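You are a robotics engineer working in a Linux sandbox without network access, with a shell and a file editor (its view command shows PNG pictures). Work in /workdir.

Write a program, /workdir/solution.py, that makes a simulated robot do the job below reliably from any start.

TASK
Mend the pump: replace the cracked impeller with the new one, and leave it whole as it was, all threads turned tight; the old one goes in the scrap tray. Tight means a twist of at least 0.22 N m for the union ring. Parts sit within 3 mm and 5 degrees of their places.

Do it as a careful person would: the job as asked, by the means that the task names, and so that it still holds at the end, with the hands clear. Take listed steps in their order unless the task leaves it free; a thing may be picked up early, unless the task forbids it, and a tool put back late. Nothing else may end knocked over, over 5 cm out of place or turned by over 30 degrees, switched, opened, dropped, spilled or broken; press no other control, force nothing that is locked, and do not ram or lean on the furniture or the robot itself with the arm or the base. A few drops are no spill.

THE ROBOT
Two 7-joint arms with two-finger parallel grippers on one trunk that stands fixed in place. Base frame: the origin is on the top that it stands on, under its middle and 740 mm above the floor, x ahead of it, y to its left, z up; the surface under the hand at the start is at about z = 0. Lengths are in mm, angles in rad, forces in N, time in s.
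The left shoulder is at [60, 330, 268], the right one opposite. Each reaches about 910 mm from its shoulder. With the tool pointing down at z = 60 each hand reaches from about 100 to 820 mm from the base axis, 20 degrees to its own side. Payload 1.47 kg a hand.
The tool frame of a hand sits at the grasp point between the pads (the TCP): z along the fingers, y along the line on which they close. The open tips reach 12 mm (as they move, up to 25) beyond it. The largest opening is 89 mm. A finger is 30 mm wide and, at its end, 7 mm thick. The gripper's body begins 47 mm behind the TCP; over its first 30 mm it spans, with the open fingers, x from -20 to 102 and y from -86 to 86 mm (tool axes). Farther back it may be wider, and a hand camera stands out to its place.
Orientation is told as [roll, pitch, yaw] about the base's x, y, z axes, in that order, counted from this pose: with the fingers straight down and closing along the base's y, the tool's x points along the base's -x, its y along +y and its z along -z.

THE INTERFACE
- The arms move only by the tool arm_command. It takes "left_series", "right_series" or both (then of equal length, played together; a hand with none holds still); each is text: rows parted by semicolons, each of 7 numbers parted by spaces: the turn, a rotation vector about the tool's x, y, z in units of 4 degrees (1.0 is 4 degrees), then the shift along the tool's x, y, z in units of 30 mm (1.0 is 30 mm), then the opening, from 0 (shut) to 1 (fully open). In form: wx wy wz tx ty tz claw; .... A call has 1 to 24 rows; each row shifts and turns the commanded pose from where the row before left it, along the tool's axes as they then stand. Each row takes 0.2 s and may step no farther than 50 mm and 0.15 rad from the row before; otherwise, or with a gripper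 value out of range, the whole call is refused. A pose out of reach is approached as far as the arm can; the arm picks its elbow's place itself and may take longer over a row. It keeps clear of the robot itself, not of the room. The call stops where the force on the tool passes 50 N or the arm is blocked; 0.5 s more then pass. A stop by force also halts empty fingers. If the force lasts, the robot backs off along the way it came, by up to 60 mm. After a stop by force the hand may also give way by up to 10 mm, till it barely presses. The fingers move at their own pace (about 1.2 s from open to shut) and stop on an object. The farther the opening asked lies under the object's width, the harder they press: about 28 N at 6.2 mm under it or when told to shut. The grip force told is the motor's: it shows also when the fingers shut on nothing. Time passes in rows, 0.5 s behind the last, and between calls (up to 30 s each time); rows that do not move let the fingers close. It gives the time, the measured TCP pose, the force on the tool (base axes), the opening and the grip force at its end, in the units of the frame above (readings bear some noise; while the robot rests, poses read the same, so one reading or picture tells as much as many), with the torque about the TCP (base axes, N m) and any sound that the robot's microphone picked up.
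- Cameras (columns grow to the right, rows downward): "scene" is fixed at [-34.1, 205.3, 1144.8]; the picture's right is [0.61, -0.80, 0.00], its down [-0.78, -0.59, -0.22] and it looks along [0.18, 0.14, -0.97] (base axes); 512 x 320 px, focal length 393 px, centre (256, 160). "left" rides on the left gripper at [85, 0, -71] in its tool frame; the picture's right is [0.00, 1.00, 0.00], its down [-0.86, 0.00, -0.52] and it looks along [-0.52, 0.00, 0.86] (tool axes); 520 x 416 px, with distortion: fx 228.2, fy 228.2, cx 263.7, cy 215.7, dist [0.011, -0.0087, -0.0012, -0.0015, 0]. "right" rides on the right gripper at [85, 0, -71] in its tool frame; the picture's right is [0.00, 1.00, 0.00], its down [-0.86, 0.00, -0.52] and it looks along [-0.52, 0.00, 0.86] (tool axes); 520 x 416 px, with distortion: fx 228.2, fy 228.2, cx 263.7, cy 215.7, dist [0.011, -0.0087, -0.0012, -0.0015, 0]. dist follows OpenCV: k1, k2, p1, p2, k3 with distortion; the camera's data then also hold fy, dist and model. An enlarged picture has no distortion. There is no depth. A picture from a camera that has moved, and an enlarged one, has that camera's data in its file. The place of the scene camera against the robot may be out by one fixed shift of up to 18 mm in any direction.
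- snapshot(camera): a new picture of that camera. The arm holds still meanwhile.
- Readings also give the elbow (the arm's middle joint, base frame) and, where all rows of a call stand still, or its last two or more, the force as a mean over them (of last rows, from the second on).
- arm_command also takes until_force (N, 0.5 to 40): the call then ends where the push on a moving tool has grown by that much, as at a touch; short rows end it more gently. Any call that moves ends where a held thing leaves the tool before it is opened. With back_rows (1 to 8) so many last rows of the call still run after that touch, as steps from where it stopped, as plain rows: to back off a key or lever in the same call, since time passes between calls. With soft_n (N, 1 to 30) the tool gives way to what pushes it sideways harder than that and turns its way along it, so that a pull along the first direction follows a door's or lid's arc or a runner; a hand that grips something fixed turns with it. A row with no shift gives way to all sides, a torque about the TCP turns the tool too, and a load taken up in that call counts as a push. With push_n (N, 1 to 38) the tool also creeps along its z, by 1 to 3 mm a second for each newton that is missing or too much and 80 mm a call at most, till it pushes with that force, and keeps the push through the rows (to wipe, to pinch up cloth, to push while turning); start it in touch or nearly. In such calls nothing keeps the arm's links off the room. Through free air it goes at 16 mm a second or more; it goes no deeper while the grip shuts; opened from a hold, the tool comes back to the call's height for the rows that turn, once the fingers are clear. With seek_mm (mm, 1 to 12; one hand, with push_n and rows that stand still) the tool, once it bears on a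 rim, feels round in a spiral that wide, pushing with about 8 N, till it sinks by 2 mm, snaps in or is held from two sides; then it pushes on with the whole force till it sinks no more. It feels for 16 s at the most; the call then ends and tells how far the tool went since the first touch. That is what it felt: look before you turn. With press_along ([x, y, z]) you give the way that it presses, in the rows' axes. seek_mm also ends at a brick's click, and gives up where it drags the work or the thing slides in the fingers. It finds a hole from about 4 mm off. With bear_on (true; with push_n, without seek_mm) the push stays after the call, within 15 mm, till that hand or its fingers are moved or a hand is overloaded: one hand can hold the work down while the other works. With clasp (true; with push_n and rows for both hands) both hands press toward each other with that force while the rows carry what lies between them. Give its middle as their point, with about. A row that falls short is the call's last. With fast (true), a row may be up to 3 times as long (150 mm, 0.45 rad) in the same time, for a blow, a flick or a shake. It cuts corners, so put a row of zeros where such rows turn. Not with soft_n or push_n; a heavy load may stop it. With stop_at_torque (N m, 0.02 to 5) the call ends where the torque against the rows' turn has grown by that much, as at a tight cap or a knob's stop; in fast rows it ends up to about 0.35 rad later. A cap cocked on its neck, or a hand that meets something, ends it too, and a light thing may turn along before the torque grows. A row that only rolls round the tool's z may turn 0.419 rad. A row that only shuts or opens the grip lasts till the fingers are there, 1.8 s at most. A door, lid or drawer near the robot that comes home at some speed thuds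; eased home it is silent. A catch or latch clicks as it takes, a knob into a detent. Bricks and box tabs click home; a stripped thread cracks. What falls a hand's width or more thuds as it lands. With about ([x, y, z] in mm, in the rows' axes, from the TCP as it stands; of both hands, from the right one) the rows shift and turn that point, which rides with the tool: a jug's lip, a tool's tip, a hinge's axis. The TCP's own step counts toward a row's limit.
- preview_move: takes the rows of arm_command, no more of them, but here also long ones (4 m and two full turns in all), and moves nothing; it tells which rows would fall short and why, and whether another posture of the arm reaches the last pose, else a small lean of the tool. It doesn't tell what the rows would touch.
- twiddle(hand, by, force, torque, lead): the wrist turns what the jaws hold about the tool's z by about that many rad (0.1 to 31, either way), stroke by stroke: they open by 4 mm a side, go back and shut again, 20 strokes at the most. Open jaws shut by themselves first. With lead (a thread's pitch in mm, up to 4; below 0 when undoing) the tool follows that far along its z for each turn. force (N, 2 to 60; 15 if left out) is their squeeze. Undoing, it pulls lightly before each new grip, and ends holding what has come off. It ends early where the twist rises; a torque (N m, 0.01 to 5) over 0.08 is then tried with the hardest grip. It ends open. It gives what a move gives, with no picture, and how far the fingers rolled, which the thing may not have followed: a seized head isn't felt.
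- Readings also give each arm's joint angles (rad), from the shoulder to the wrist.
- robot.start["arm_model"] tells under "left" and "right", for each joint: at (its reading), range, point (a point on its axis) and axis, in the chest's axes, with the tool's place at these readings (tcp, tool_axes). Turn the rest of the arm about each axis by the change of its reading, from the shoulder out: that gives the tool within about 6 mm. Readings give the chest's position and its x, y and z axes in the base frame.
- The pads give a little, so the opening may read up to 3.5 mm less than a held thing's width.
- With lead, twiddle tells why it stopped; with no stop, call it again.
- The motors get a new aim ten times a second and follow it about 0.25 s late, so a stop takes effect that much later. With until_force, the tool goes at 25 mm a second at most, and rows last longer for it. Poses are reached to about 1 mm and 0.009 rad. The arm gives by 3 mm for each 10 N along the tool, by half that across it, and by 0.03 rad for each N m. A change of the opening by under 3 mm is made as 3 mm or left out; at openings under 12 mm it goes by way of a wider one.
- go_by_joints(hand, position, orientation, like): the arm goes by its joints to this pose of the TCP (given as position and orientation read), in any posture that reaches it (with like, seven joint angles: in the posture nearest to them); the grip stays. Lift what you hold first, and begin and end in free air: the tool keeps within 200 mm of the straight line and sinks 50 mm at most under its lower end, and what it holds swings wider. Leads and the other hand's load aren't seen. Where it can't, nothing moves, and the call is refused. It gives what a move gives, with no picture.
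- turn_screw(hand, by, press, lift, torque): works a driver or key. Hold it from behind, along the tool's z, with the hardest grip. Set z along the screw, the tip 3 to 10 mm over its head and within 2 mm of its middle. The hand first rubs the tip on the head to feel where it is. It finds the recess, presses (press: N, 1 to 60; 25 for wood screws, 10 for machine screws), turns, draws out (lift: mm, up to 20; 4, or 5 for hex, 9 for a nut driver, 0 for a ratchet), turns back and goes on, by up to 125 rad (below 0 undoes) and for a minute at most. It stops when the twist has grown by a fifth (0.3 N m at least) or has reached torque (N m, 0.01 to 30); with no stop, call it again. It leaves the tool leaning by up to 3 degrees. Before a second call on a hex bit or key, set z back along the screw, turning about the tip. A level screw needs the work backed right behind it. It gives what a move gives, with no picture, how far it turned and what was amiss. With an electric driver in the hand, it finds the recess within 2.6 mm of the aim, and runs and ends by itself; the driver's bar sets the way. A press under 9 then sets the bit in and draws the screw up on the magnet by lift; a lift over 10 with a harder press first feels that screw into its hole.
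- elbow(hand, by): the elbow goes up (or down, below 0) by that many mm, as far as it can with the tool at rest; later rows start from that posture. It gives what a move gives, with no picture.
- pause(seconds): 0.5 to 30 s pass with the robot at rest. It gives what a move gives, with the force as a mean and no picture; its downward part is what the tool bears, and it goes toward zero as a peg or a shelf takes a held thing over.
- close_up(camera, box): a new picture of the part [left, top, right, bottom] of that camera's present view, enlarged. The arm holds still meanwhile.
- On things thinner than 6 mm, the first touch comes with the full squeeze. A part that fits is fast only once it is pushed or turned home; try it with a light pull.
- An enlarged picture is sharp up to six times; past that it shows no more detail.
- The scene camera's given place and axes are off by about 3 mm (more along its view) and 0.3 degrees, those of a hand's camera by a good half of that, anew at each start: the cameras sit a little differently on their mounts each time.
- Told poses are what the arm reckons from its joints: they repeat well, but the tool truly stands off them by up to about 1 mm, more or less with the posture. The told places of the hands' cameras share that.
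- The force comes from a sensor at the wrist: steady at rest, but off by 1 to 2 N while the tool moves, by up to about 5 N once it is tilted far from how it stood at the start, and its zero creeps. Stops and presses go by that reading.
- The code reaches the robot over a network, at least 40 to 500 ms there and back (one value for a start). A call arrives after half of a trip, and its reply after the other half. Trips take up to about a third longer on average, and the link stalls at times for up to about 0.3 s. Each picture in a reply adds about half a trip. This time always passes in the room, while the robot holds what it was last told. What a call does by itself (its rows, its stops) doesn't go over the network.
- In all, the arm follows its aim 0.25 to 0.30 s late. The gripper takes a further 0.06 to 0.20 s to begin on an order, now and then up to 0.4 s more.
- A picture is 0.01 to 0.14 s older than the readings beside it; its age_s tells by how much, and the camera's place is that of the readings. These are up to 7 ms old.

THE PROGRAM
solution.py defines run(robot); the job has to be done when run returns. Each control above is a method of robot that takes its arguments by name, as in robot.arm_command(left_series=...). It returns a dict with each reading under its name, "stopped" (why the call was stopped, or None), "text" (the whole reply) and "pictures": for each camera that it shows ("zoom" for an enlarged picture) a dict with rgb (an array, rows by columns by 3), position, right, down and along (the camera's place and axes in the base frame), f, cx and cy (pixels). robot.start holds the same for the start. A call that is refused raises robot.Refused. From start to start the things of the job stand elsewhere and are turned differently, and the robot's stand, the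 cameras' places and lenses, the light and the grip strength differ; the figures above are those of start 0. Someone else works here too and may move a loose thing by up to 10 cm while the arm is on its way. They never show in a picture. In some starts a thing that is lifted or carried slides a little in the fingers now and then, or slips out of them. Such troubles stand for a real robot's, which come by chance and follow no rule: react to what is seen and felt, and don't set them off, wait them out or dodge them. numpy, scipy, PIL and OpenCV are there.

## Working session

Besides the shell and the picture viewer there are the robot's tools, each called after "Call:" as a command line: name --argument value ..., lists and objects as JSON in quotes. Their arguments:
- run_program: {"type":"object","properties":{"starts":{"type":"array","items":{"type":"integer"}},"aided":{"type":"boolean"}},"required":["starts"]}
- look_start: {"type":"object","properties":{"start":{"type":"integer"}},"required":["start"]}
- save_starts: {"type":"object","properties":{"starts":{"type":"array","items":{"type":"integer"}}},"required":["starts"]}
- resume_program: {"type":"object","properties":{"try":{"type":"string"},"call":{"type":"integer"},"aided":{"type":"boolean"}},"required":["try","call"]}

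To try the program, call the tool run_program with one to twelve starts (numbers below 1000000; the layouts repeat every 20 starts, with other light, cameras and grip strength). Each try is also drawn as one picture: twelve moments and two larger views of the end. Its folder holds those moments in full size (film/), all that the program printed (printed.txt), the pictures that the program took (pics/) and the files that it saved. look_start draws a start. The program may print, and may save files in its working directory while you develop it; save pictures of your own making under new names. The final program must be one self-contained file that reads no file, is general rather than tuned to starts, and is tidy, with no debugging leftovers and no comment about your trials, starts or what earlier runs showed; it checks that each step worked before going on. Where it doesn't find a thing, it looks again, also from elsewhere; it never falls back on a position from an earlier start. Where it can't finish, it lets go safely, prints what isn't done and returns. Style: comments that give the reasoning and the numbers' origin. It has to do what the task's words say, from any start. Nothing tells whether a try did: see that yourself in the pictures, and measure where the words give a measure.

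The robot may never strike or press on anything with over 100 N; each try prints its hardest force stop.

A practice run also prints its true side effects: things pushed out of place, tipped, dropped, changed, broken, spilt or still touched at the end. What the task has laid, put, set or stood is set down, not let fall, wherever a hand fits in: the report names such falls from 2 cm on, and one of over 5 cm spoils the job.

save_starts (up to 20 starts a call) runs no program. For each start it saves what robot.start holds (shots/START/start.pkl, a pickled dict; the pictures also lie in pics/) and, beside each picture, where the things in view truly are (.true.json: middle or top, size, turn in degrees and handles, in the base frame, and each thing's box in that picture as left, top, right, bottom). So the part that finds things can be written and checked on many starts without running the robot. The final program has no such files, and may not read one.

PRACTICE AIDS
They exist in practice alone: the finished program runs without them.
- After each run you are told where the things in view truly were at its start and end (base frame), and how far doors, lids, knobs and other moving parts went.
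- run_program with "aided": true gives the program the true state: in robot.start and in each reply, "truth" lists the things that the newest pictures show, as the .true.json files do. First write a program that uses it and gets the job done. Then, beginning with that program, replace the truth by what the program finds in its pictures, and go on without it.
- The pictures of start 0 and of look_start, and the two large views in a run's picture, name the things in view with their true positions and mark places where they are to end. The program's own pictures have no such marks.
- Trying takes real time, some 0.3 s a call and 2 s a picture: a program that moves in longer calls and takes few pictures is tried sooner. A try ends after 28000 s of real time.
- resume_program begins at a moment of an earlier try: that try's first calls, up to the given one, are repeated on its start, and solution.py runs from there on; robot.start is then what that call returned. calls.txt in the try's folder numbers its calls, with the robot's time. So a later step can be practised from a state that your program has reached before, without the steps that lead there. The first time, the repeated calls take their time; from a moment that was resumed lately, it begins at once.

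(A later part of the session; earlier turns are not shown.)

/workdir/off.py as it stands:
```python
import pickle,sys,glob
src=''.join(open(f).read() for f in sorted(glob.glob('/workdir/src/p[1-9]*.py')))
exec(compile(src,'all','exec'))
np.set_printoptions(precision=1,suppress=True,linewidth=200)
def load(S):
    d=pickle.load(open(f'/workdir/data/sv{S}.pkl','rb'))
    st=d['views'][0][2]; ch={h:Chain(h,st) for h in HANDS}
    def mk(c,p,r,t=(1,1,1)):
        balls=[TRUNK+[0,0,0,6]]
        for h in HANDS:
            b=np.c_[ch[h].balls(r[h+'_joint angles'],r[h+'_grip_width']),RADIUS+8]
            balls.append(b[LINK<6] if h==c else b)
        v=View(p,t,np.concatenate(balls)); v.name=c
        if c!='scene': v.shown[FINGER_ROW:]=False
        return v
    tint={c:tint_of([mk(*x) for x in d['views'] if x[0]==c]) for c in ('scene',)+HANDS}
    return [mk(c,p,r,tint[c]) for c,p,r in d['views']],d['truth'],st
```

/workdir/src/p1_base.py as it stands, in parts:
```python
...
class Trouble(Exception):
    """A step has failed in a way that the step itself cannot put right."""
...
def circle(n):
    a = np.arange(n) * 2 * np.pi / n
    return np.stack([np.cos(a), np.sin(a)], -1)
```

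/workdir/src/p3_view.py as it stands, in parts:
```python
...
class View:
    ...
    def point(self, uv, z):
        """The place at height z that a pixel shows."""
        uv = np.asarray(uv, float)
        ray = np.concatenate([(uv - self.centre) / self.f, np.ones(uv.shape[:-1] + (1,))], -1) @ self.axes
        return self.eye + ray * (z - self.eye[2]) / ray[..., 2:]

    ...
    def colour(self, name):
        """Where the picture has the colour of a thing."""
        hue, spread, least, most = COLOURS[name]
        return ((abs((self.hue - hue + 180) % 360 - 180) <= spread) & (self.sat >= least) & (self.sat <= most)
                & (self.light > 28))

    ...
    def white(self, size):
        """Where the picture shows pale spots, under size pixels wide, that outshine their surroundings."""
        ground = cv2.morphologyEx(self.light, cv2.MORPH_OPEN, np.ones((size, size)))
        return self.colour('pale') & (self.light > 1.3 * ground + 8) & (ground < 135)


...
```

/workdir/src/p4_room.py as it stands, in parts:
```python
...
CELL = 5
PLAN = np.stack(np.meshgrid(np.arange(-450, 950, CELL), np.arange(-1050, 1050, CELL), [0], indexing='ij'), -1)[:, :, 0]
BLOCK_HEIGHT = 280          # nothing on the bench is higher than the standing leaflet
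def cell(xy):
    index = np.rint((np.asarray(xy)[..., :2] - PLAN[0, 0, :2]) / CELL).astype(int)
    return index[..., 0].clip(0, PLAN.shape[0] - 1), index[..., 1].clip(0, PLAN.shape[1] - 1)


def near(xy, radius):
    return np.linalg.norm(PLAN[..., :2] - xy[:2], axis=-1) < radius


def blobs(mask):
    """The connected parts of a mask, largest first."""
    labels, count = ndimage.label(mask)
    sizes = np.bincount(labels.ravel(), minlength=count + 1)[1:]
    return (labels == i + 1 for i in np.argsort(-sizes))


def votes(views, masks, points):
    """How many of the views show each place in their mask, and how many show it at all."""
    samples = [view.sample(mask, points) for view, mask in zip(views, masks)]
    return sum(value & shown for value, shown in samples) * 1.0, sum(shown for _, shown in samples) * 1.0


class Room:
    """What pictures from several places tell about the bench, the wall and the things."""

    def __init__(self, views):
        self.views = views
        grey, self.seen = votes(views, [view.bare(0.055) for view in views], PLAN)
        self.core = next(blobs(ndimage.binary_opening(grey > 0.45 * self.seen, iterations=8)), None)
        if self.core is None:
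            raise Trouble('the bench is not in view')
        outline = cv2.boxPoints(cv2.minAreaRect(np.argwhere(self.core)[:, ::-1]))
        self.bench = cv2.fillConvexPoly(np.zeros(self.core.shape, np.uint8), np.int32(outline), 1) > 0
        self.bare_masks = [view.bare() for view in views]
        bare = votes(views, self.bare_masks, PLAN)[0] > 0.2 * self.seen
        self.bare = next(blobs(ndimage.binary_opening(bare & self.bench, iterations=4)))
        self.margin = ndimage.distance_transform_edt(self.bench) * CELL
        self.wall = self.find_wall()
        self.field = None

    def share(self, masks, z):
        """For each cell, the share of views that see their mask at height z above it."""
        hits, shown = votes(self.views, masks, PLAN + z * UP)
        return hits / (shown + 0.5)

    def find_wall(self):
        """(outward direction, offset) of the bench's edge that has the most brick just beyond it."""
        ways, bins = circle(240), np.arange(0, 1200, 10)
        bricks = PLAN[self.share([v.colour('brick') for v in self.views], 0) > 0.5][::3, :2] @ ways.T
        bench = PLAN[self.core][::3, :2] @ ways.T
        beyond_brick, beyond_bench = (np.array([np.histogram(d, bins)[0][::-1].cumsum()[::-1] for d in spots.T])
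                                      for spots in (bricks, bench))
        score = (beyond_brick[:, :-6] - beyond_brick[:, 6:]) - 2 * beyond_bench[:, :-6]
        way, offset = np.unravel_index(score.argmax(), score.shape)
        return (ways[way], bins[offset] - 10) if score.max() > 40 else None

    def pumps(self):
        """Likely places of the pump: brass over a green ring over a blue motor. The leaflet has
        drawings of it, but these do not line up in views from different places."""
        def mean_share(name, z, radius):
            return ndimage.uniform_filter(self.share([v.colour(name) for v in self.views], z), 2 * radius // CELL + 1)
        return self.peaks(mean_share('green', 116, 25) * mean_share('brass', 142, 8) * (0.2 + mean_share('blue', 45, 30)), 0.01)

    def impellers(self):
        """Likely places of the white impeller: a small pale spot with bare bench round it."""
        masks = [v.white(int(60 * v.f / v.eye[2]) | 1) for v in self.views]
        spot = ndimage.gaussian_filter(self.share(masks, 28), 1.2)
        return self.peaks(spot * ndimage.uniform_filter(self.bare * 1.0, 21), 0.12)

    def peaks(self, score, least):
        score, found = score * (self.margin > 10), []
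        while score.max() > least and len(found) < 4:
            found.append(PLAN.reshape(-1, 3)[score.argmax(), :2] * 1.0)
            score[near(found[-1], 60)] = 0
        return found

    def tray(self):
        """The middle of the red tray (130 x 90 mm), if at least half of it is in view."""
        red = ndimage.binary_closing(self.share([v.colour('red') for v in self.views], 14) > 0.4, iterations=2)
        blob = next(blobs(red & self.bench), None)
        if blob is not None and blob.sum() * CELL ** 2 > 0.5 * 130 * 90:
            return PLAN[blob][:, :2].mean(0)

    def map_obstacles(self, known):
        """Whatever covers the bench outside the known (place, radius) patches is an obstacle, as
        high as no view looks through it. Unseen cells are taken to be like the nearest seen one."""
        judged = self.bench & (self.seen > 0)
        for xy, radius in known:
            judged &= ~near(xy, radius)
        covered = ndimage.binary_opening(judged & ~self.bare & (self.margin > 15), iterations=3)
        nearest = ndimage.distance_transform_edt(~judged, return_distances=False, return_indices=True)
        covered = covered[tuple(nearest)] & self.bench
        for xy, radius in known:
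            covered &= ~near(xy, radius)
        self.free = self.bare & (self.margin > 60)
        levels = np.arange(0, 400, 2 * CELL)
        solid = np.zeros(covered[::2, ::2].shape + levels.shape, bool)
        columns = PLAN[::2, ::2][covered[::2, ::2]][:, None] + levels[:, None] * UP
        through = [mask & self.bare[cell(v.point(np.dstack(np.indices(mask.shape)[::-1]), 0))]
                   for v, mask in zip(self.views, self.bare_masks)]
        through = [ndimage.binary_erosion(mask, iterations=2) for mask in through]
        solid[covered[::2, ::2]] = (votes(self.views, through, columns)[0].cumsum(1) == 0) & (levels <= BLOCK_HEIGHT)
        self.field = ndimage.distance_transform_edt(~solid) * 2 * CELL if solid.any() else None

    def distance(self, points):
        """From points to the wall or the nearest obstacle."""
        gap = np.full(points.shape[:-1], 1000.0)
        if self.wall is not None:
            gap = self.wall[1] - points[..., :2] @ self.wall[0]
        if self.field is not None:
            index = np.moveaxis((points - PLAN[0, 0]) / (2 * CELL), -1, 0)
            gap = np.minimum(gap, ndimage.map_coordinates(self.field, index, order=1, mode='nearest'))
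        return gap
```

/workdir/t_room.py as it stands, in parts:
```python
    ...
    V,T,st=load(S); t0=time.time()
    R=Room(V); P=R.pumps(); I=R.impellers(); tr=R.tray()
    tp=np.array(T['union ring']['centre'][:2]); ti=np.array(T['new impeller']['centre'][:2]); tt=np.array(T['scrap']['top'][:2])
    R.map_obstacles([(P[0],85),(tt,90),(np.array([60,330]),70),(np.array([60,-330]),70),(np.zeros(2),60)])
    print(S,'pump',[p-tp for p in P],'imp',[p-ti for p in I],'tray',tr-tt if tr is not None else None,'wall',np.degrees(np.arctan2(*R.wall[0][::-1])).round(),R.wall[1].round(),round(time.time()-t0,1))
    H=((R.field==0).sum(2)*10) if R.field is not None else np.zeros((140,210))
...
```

View /workdir/pics/m.png

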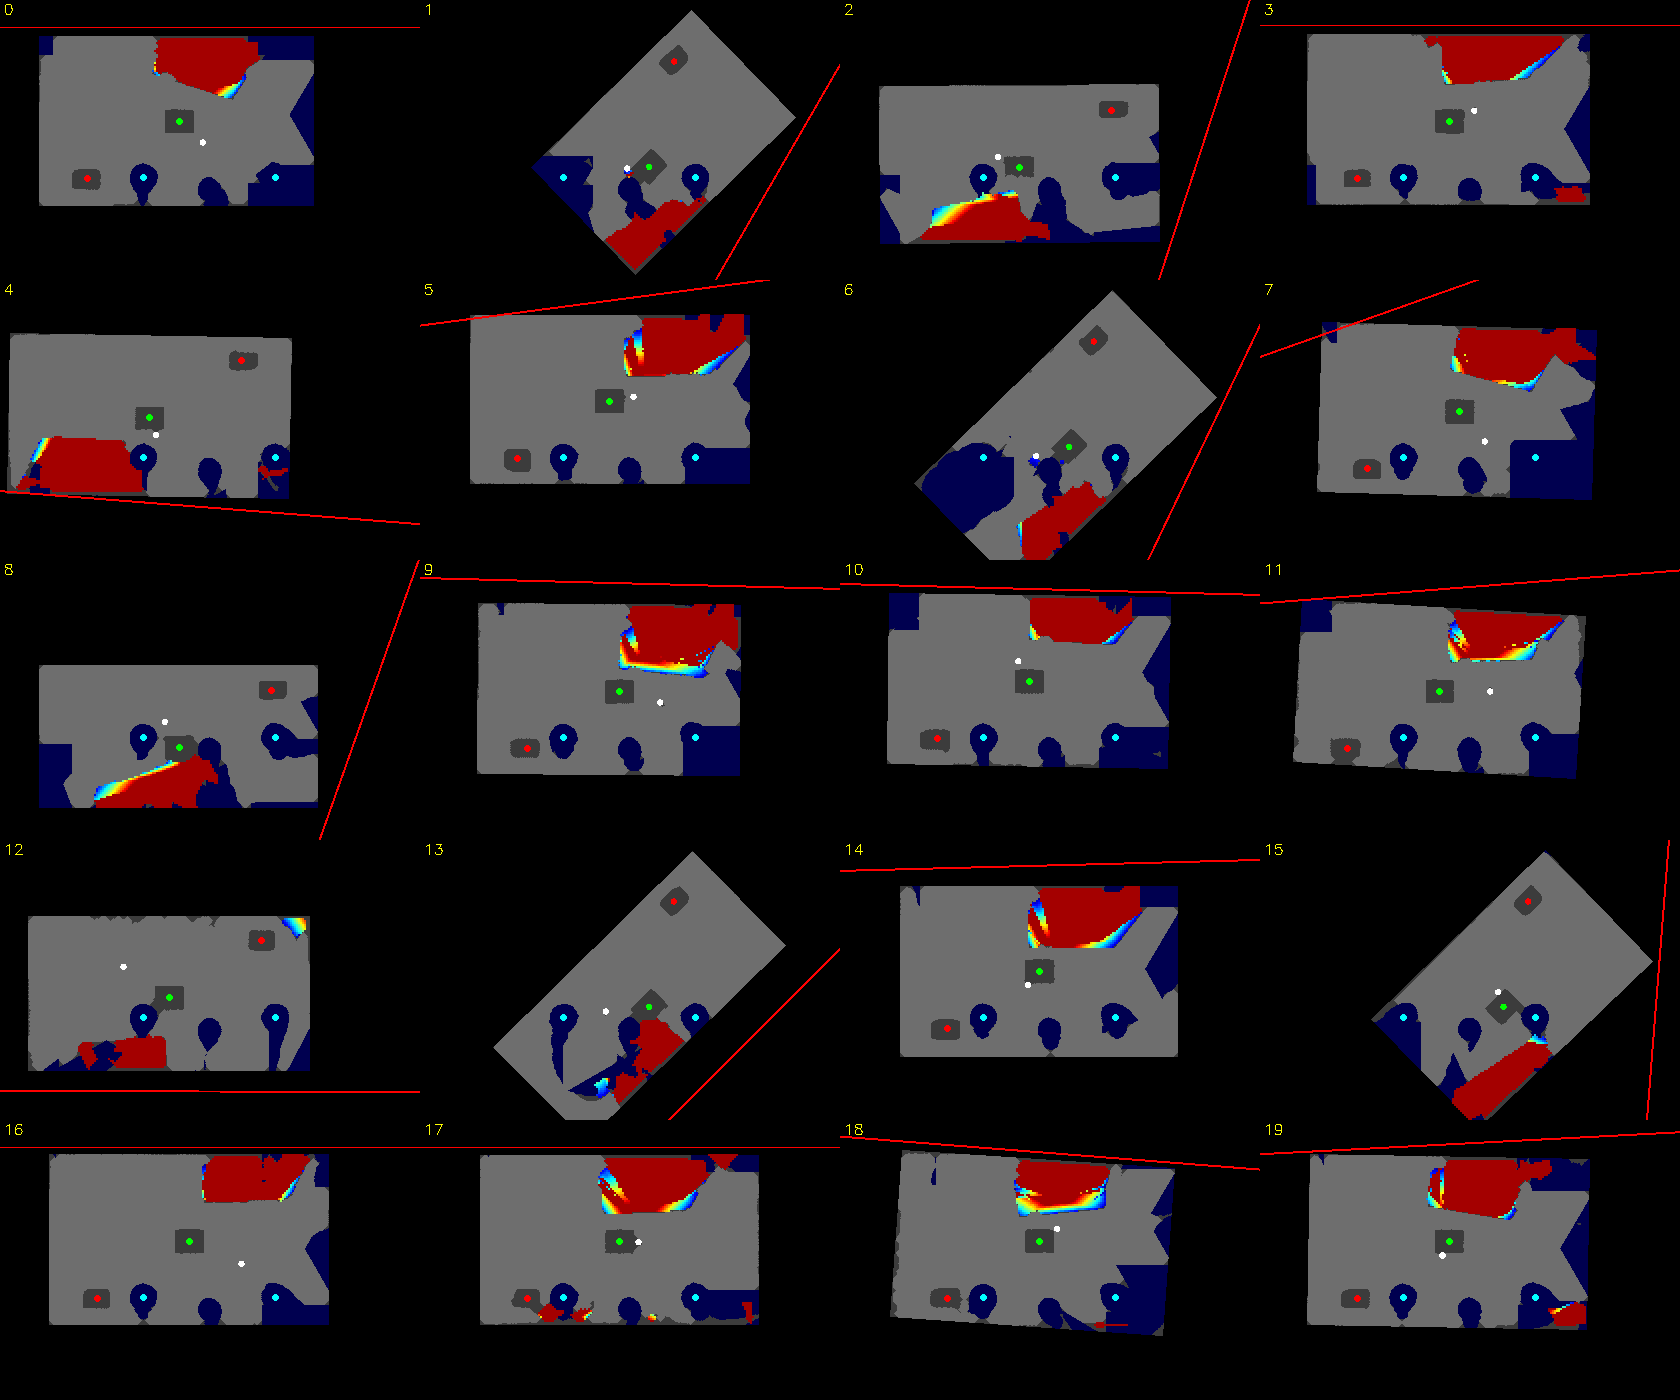

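```bash
cd /workdir && python - <<'E'
s=open('src/p4_room.py').read()
a=s.index('class Room:'); 
s=s[:a]+'''class Room:
    """What pictures from several places tell about the bench, the wall and the things."""

    def __init__(self, views):
        self.views = views
        grey, self.seen = votes(views, [view.bare(0.055) for view in views], PLAN)
        core = next(blobs(ndimage.binary_opening(grey > 0.45 * self.seen, iterations=8)), None)
        if core is None:
            raise Trouble('the bench is not in view')
        # The bench is the rectangle round the grey area that has most of that area's rim on its sides.
        ways = circle(360).reshape(4, 90, 2)
        rim = ways @ PLAN[core & ~ndimage.binary_erosion(core)][:, :2].T
        best = (rim > rim.max(2, keepdims=True) - 10).sum((0, 2)).argmax()
        ways, edges = ways[:, best], rim[:, best].max(1)
        inside = edges - PLAN[..., :2] @ ways.T
        self.margin = inside.min(-1)
        self.bare_masks = [view.bare() for view in views]
        bare = votes(views, self.bare_masks, PLAN)[0] > 0.2 * self.seen
        self.bare = next(blobs(ndimage.binary_opening(bare & (self.margin > 0), iterations=4)))
        # The wall is on the side that has brick just beyond it.
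        brick = self.share([view.colour('brick') for view in views], 0) > 0.3
        bands = [(inside[..., i] < 0) & (inside[..., i] > -120) & (np.delete(inside, i, -1).min(-1) > 0) for i in range(4)]
        shares = [brick[band].sum() / ((self.seen[band] > 0).sum() + 200) for band in bands]
        self.wall = (ways[np.argmax(shares)], edges[np.argmax(shares)]) if max(shares) > 0.08 else None
        self.shares = shares
        self.covered, self.field = np.zeros_like(core), None

    def share(self, masks, z):
        """For each cell, the share of views that see their mask at height z above it."""
        hits, shown = votes(self.views, masks, PLAN + z * UP)
        return hits / (shown + 0.5)

    def peaks(self, score, least):
        score, found = score * (self.margin > 10), []
        while score.max() > least and len(found) < 3:
            found.append(PLAN.reshape(-1, 3)[score.argmax(), :2] * 1.0)
            score[near(found[-1], 60)] = 0
        return found

    def pumps(self):
        """Likely places of the pump: brass over a green ring over a blue motor. The leaflet has
        drawings of it, but these do not line up in views from different places."""
        def mean_share(name, z, radius):
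            return ndimage.uniform_filter(self.share([v.colour(name) for v in self.views], z), 2 * radius // CELL + 1)
        return self.peaks(mean_share('green', 116, 25) * mean_share('brass', 142, 8) * (0.2 + mean_share('blue', 45, 30)), 0.01)

    def impellers(self):
        """Likely places of the white impeller: a small pale spot with bare bench round it."""
        masks = [v.white(int(60 * v.f / v.eye[2]) | 1) for v in self.views]
        spot = ndimage.gaussian_filter(self.share(masks, 28), 1.2) * ndimage.uniform_filter(self.bare * 1.0, 21)
        return self.peaks(spot * ~ndimage.binary_dilation(self.covered, iterations=4) * (self.margin > 40), 0.1)

    def tray(self):
        """The middle of the red tray (130 x 90 mm), if at least half of it is in view."""
        red = ndimage.binary_closing(self.share([v.colour('red') for v in self.views], 14) > 0.4, iterations=2)
        blob = next(blobs(red & (self.margin > 0)), None)
        if blob is not None and blob.sum() * CELL ** 2 > 0.5 * 130 * 90:
            return PLAN[blob][:, :2].mean(0)

    def map_obstacles(self, known):
        """A large patch that covers the bench, outside the known (place, radius) patches, is an obstacle
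        as high as no view looks through it. Unseen cells are taken to be like the nearest seen one."""
        rest = (self.margin > 0) & ~np.any([near(xy, radius) for xy, radius in known], 0)
        covered = ndimage.binary_opening(rest & (self.seen > 0) & ~self.bare & (self.margin > 15), iterations=3)
        covered = np.any([blob for blob in blobs(covered) if blob.sum() * CELL ** 2 > 8000] + [covered & False], 0)
        nearest = ndimage.distance_transform_edt(~(covered | self.bare), return_distances=False, return_indices=True)
        self.covered = covered[tuple(nearest)] & rest
        through = [ndimage.binary_erosion(mask & self.bare[cell(v.point(np.dstack(np.indices(mask.shape)[::-1]), 0))], iterations=2)
                   for v, mask in zip(self.views, self.bare_masks)]
        levels, coarse = np.arange(0, 420, 2 * CELL), self.covered[::2, ::2]
        solid = np.zeros(coarse.shape + levels.shape, bool)
        columns = PLAN[::2, ::2][coarse][:, None] + levels[:, None] * UP
        solid[coarse] = (votes(self.views, through, columns)[0].cumsum(1) == 0) & (levels <= BLOCK_HEIGHT)
        self.field = ndimage.distance_transform_edt(~solid) * 2 * CELL if solid.any() else None

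    def distance(self, points):
        """From points to the wall or the nearest obstacle."""
        gap = np.full(points.shape[:-1], 1000.0)
        if self.wall is not None:
            gap = self.wall[1] - points[..., :2] @ self.wall[0]
        if self.field is not None:
            index = np.moveaxis((points - PLAN[0, 0]) / (2 * CELL), -1, 0)
            gap = np.minimum(gap, ndimage.map_coordinates(self.field, index, order=1, mode='nearest'))
        return gap
'''
open('src/p4_room.py','w').write(s)
s=open('t_room.py').read()
s=s.replace("I=R.impellers(); ","").replace("    print(S,","    I=R.impellers()\n    print(S,np.round(R.shares,2)*100,").replace("R.bench","(R.margin>0)")
open('t_room.py','w').write(s)
E
time python t_room.py
```

```text
0 [11.  0.  0. 35.] pump [array([0., 0.])] imp [array([-5.,  2.]), array([315., 182.]), array([325., 247.])] tray [-1.3  0.6] wall -1.0 763.0 1.1
1 [ 0.  0. 10.  6.] pump [array([12.,  4.]), array([-323.,  169.])] imp [array([5., 3.]), array([-140., -217.]), array([-165., -162.])] tray [-0.8  0.8] wall -135.0 325.0 1.0Traceback (most recent call last):
  File "/workdir/t_room.py", line 10, in <module>
    print(S,np.round(R.shares,2)*100,'pump',[p-tp for p in P],'imp',[p-ti for p in I],'tray',tr-tt if tr is not None else None,'wall',np.degrees(np.arctan2(*R.wall[0][::-1])).round(),R.wall[1].round(),round(time.time()-t0,1))
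                                                                                                                                                             ~~~~~~^^^
TypeError: 'NoneType' object is not subscriptable

real	0m4.371s
user	0m4.116s
sys	0m0.357s
```

View /workdir/pics/m.png

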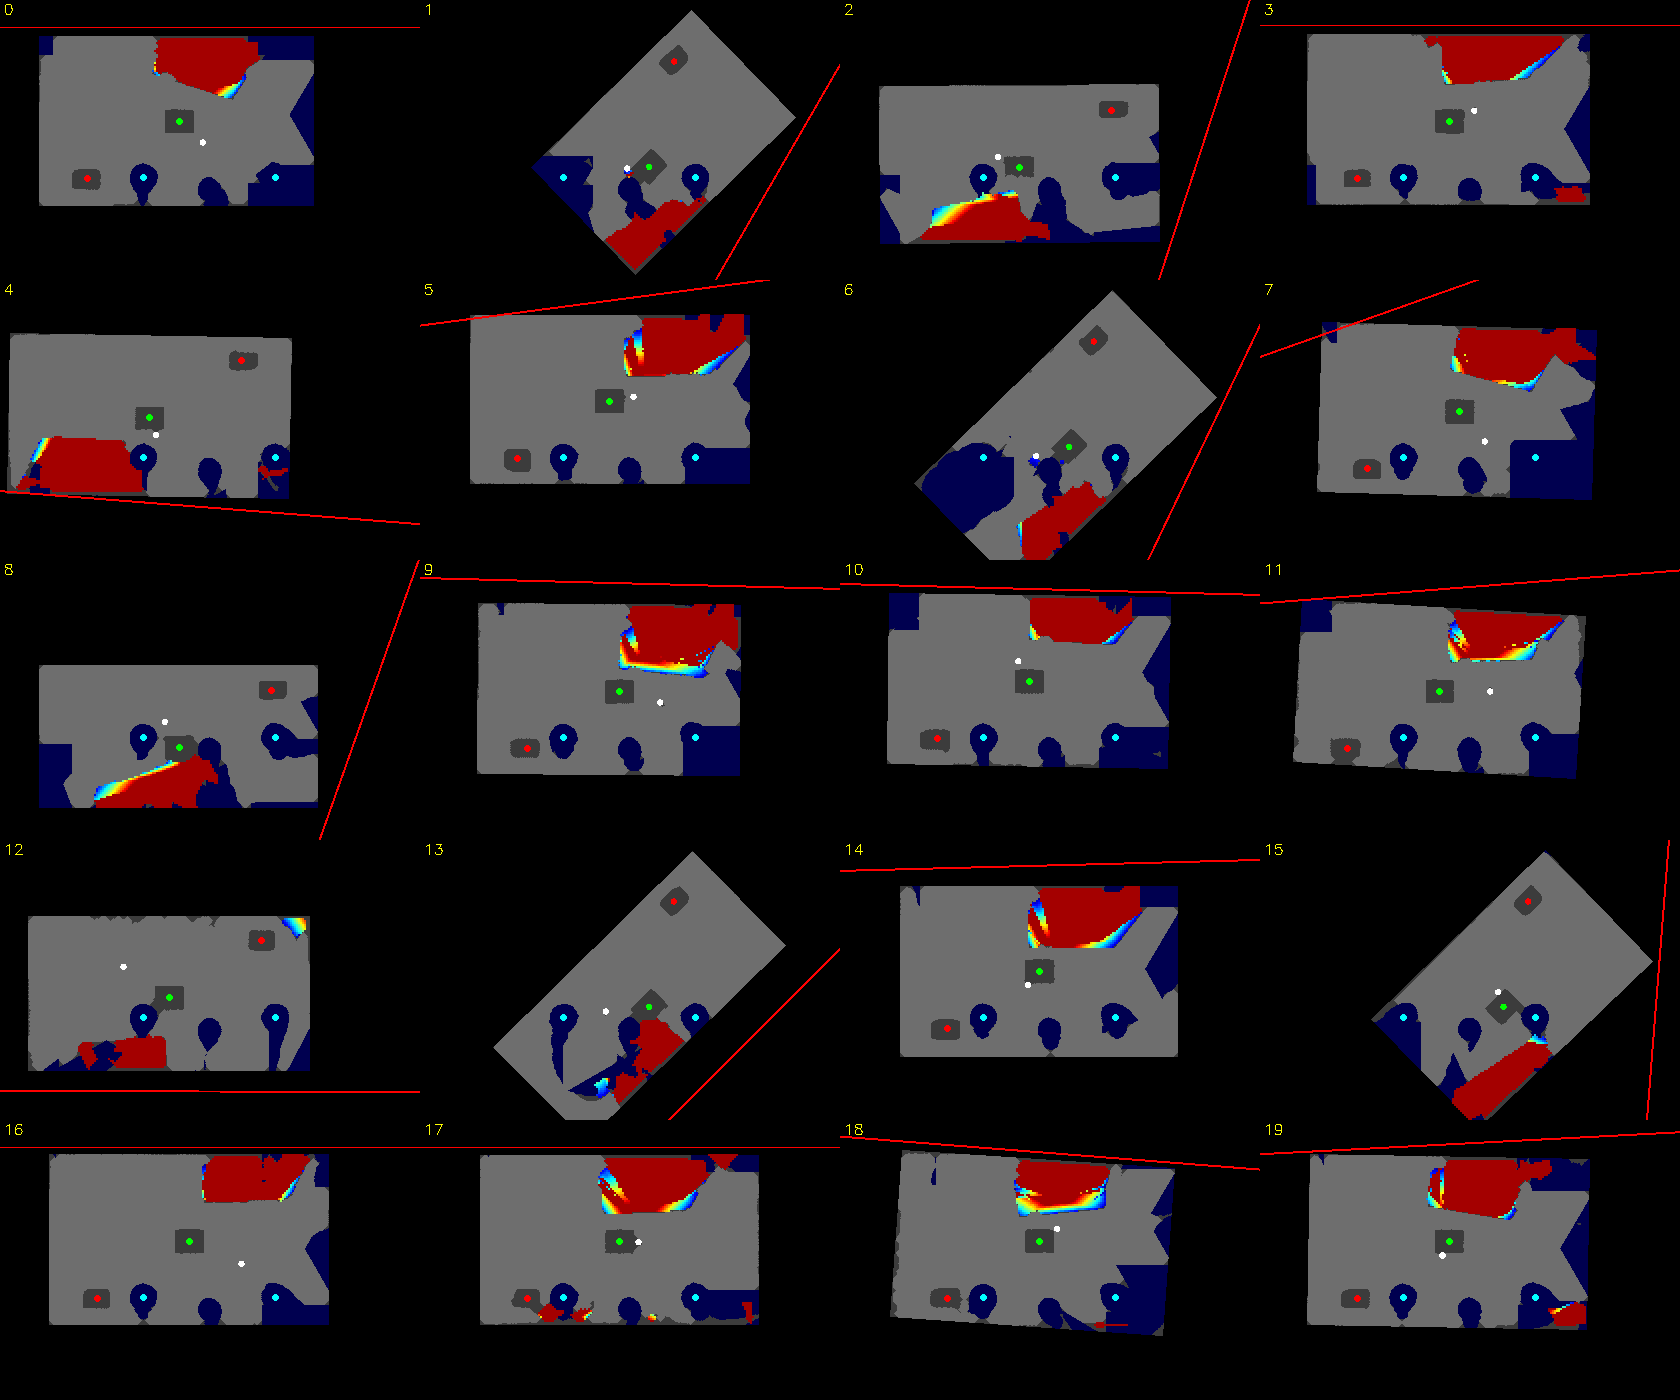

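```bash
cd /workdir && python - <<'E'
s=open('src/p4_room.py').read()
a=s.index('        # The wall is on'); b=s.index('        self.covered, self.field =')
s=s[:a]+'''        # The bench stands with a long side at the wall: the one with more brick and less floor beyond it.
        brick = self.share([view.colour('brick') for view in views], 0) > 0.3
        floor = self.share([view.colour('pale') & (view.light > 70) for view in views], 0) > 0.3
        long_sides = (0, 2) if edges[0] + edges[2] < edges[1] + edges[3] else (1, 3)
        bands = [(inside[..., i] < -10) & (inside[..., i] > -150) & (np.delete(inside, i, -1).min(-1) > 0) for i in long_sides]
        walled = [(3 * brick[band].sum() - floor[band].sum()) / ((self.seen[band] > 0).sum() + 200) for band in bands]
        self.wall = ways[long_sides[np.argmax(walled)]], edges[long_sides[np.argmax(walled)]]
        self.shares = walled
'''+s[b:]
s=s.replace('''        gap = np.full(points.shape[:-1], 1000.0)
        if self.wall is not None:
            gap = self.wall[1] - points[..., :2] @ self.wall[0]
''','''        gap = self.wall[1] - points[..., :2] @ self.wall[0]
''')
open('src/p4_room.py','w').write(s)
E
time python t_room.py | cut -c1-170
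```

```text
0 [-96.  72.] pump [array([0., 0.])] imp [array([-5.,  2.]), array([315., 182.]), array([325., 247.])] tray [-1.3  0.6] wall -1.0 763.0 1.1
1 [-97.  33.] pump [array([12.,  4.]), array([-323.,  169.])] imp [array([5., 3.]), array([-140., -217.]), array([-165., -162.])] tray [-0.8  0.8] wall -135.0 325.0 1.1
2 [-98.  -9.] pump [array([10., -5.])] imp [array([2., 2.]), array([-168.,  -98.]), array([-233.,  292.])] tray [ 1.9 -3.1] wall -179.0 253.0 1.1
3 [-97.  61.] pump [array([0., 0.])] imp [array([-4., -1.]), array([ 136., -226.]), array([126., -51.])] tray [0.3 2.2] wall -1.0 768.0 1.1
4 [-97.  75.] pump [array([5., 0.])] imp [array([-2., -2.]), array([ -2., 318.]), array([ -2., 538.])] tray [-2.2 -1.2] wall 180.0 140.0 1.2
5 [109. -97.] pump [array([5., 0.])] imp [array([-3., -5.]), array([  97., -190.]), array([  97., -320.])] tray [-1.9  0.6] wall 0.0 770.0 1.1
6 [-97.  25.] pump [array([17.,  4.]), array([-328.,  184.])] imp [array([14., -2.]), array([-131., -217.]), array([-306.,   63.])] tray [-0.5  0. ] wall -136.0 318.0 1.1
7 [-96. 101.] pump [array([5., 0.])] imp [array([-15.,  -4.]), array([-230.,  -54.]), array([ 350., -339.])] tray [-2.4 -3.4] wall -1.0 718.0 1.1
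8 [-97.   0.] pump [array([5., 0.])] imp [array([7., 1.]), array([-263.,  166.]), array([-298.,  306.])] tray [0.2 0.4] wall 180.0 290.0 1.1
9 [-97. 198.] pump [array([0., 5.])] imp [array([-5.,  4.]), array([ 265., -331.]), array([ 185., -271.])] tray [3. 7.] wall -1.0 721.0 1.1
10 [-96.  55.] pump [array([0., 5.])] imp [array([-1.,  4.]), array([  99., -121.]), array([ 94., -56.])] tray [-2.4  4.7] wall -1.0 770.0 1.0
11 [-96. 132.] pump [array([5., 0.])] imp [array([-5.,  3.]), array([145., 113.]), array([385., 208.])] tray [4.6 0.9] wall -1.0 717.0 1.0
12 [-97.  34.] pump [array([10., -5.])] imp [array([2., 0.]), array([-343., -210.]), array([-353.,  160.])] tray [-1.   1.3] wall -179.0 190.0 1.0
13 [-97. -32.] pump [array([12.,  4.])] imp [array([ 5., -4.]), array([ -50., -329.]), array([ 615., -334.])] tray [-1.  -5.7] wall -135.0 251.0 1.0
14 [135. -95.] pump [array([0., 0.])] imp [array([-7.,  2.]), array([183., -68.]), array([-317.,  282.])] tray [-1.3  2.5] wall 0.0 720.0 1.0
15 [-97.  24.] pump [array([7., 5.]), array([-338.,  145.])] imp [array([9., 3.]), array([-261.,  -97.]), array([-301.,  -37.])] tray [-5.8  1.2] wall -135.0 400.0 1.1
16 [141. -97.] pump [array([0., 0.]), array([ 185., -365.])] imp [array([-3.,  5.]), array([292., 185.]), array([297., -70.])] tray [-0.6  3.2] wall 0.0 775.0 1.0
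17 [125. -97.] pump [array([5., 0.])] imp [array([-1., -5.]), array([ 334., -455.]), array([379., 240.])] tray [2.6 1.2] wall 0.0 775.0 1.0
18 [104. -96.] pump [array([0., 5.])] imp [array([ 1., -2.]), array([ 61., 118.]), array([ 261., -302.])] tray [3.9 2.3] wall 1.0 782.0 1.0
19 [111. -94.] pump [array([0., 5.])] imp [array([-5.,  5.]), array([235.,  75.]), array([440.,  60.])] tray [0.6 3.8] wall 0.0 770.0 1.0
real	0m26.268s
user	0m25.498s
sys	0m1.018s
```

View /workdir/pics/m.png

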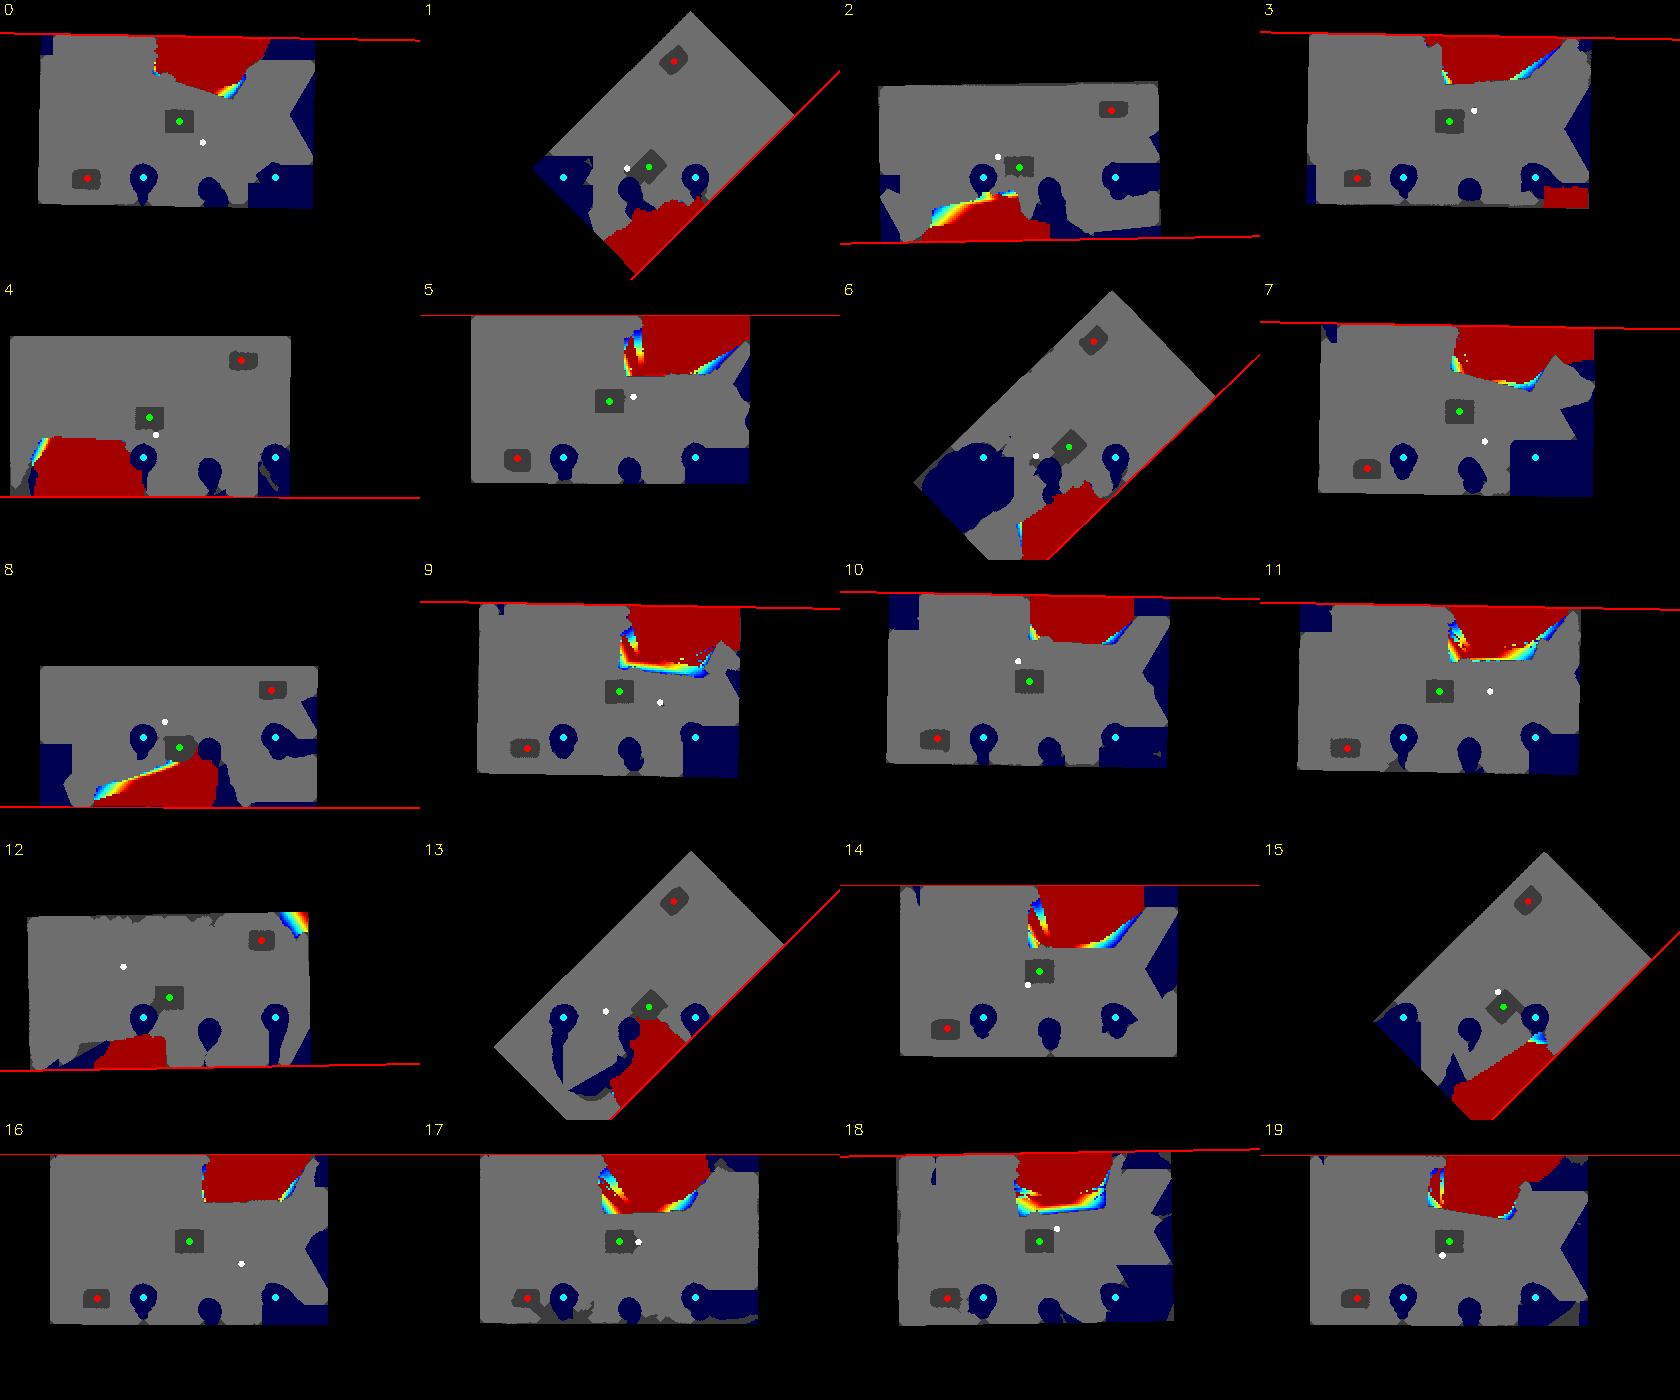

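```bash
cd /workdir && python - <<'E'
s=open('src/p4_room.py').read()
a=s.index('        self.margin = inside.min(-1)'); b=s.index('        # The bench stands with')
s=s[:a]+s[b:]
a=s.index('        self.wall = ways'); b=s.index('        self.covered, self.field =')
s=s[:a]+'''        back = long_sides[np.argmax(walled)]
        # No floor shows on that side, so there the wider test tells how far the bench goes.
        self.bare_masks = [view.bare() for view in views]
        bare = (votes(views, self.bare_masks, PLAN)[0] > 0.2 * self.seen) & (np.delete(inside, back, -1).min(-1) > 0)
        self.bare = next(blobs(ndimage.binary_opening(bare, iterations=4)))
        self.wall = ways[back], np.percentile(PLAN[self.bare][:, :2] @ ways[back], 99.7)
        inside[..., back] += self.wall[1] - edges[back]
        self.margin = inside.min(-1)
'''+s[b:]
open('src/p4_room.py','w').write(s)
s=open('t_room.py').read()
s=s.replace("np.round(R.shares,2)*100,","'pump-wall',(R.wall[1]-tp@R.wall[0]).round(),")
open('t_room.py','w').write(s)
E
time python t_room.py | cut -c1-130
```

```text
0 pump-wall 424.0 pump [array([0., 0.])] imp [array([-5.,  2.]), array([315., 182.]), array([325., 247.])] tray [-1.3  0.6] wall -
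1 pump-wall 431.0 pump [array([12.,  4.]), array([-323.,  169.])] imp [array([5., 3.]), array([-140., -217.]), array([-165., -162.
2 pump-wall 336.0 pump [array([10., -5.])] imp [array([2., 2.]), array([-168.,  -98.]), array([-233.,  292.])] tray [ 1.9 -3.1] wa
3 pump-wall 429.0 pump [array([0., 0.])] imp [array([-4., -1.]), array([ 136., -226.]), array([126., -51.])] tray [0.3 2.2] wall -
4 pump-wall 420.0 pump [array([5., 0.])] imp [array([-2., -2.]), array([ -2., 318.]), array([ -2., 538.])] tray [-2.2 -1.2] wall 1
5 pump-wall 430.0 pump [array([5., 0.])] imp [array([-3., -5.]), array([  97., -190.]), array([  97., -320.])] tray [-1.9  0.6] wa
6 pump-wall 425.0 pump [array([17.,  4.]), array([-328.,  184.])] imp [array([14., -2.]), array([-131., -217.]), array([-306.,   6
7 pump-wall 428.0 pump [array([5., 0.])] imp [array([-15.,  -4.]), array([-230.,  -54.]), array([ 350., -339.])] tray [-2.4 -3.4] 
8 pump-wall 305.0 pump [array([5., 0.])] imp [array([7., 1.]), array([-263.,  166.]), array([-298.,  306.])] tray [0.2 0.4] wall 1
9 pump-wall 430.0 pump [array([0., 5.])] imp [array([-5.,  4.]), array([ 265., -331.]), array([ 185., -271.])] tray [3. 7.] wall -
10 pump-wall 430.0 pump [array([0., 5.])] imp [array([-1.,  4.]), array([  99., -121.]), array([ 94., -56.])] tray [-2.4  4.7] wal
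11 pump-wall 428.0 pump [array([5., 0.])] imp [array([-5.,  3.]), array([145., 113.]), array([385., 208.])] tray [4.6 0.9] wall -1
12 pump-wall 427.0 pump [array([10., -5.])] imp [array([2., 0.]), array([-343., -210.]), array([-353.,  160.])] tray [-1.   1.3] w
13 pump-wall 431.0 pump [array([12.,  4.])] imp [array([ 5., -4.]), array([ -50., -329.]), array([ 615., -334.])] tray [-1.  -5.7]
14 pump-wall 430.0 pump [array([0., 0.])] imp [array([-7.,  2.]), array([183., -68.]), array([-317.,  282.])] tray [-1.3  2.5] wal
15 pump-wall 426.0 pump [array([7., 5.]), array([-338.,  145.])] imp [array([9., 3.]), array([-261.,  -97.]), array([-301.,  -37.]
16 pump-wall 430.0 pump [array([0., 0.]), array([ 185., -365.])] imp [array([-3.,  5.]), array([292., 185.]), array([297., -70.])]
17 pump-wall 435.0 pump [array([5., 0.])] imp [array([-1., -5.]), array([ 334., -455.]), array([379., 240.])] tray [2.6 1.2] wall 
18 pump-wall 440.0 pump [array([0., 5.])] imp [array([ 1., -2.]), array([ 61., 118.]), array([ 261., -302.])] tray [3.9 2.3] wall 
19 pump-wall 430.0 pump [array([0., 5.])] imp [array([-5.,  5.]), array([235.,  75.]), array([440.,  60.])] tray [0.6 3.8] wall 0.
real	0m24.801s
user	0m24.575s
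sys	0m0.870s
```

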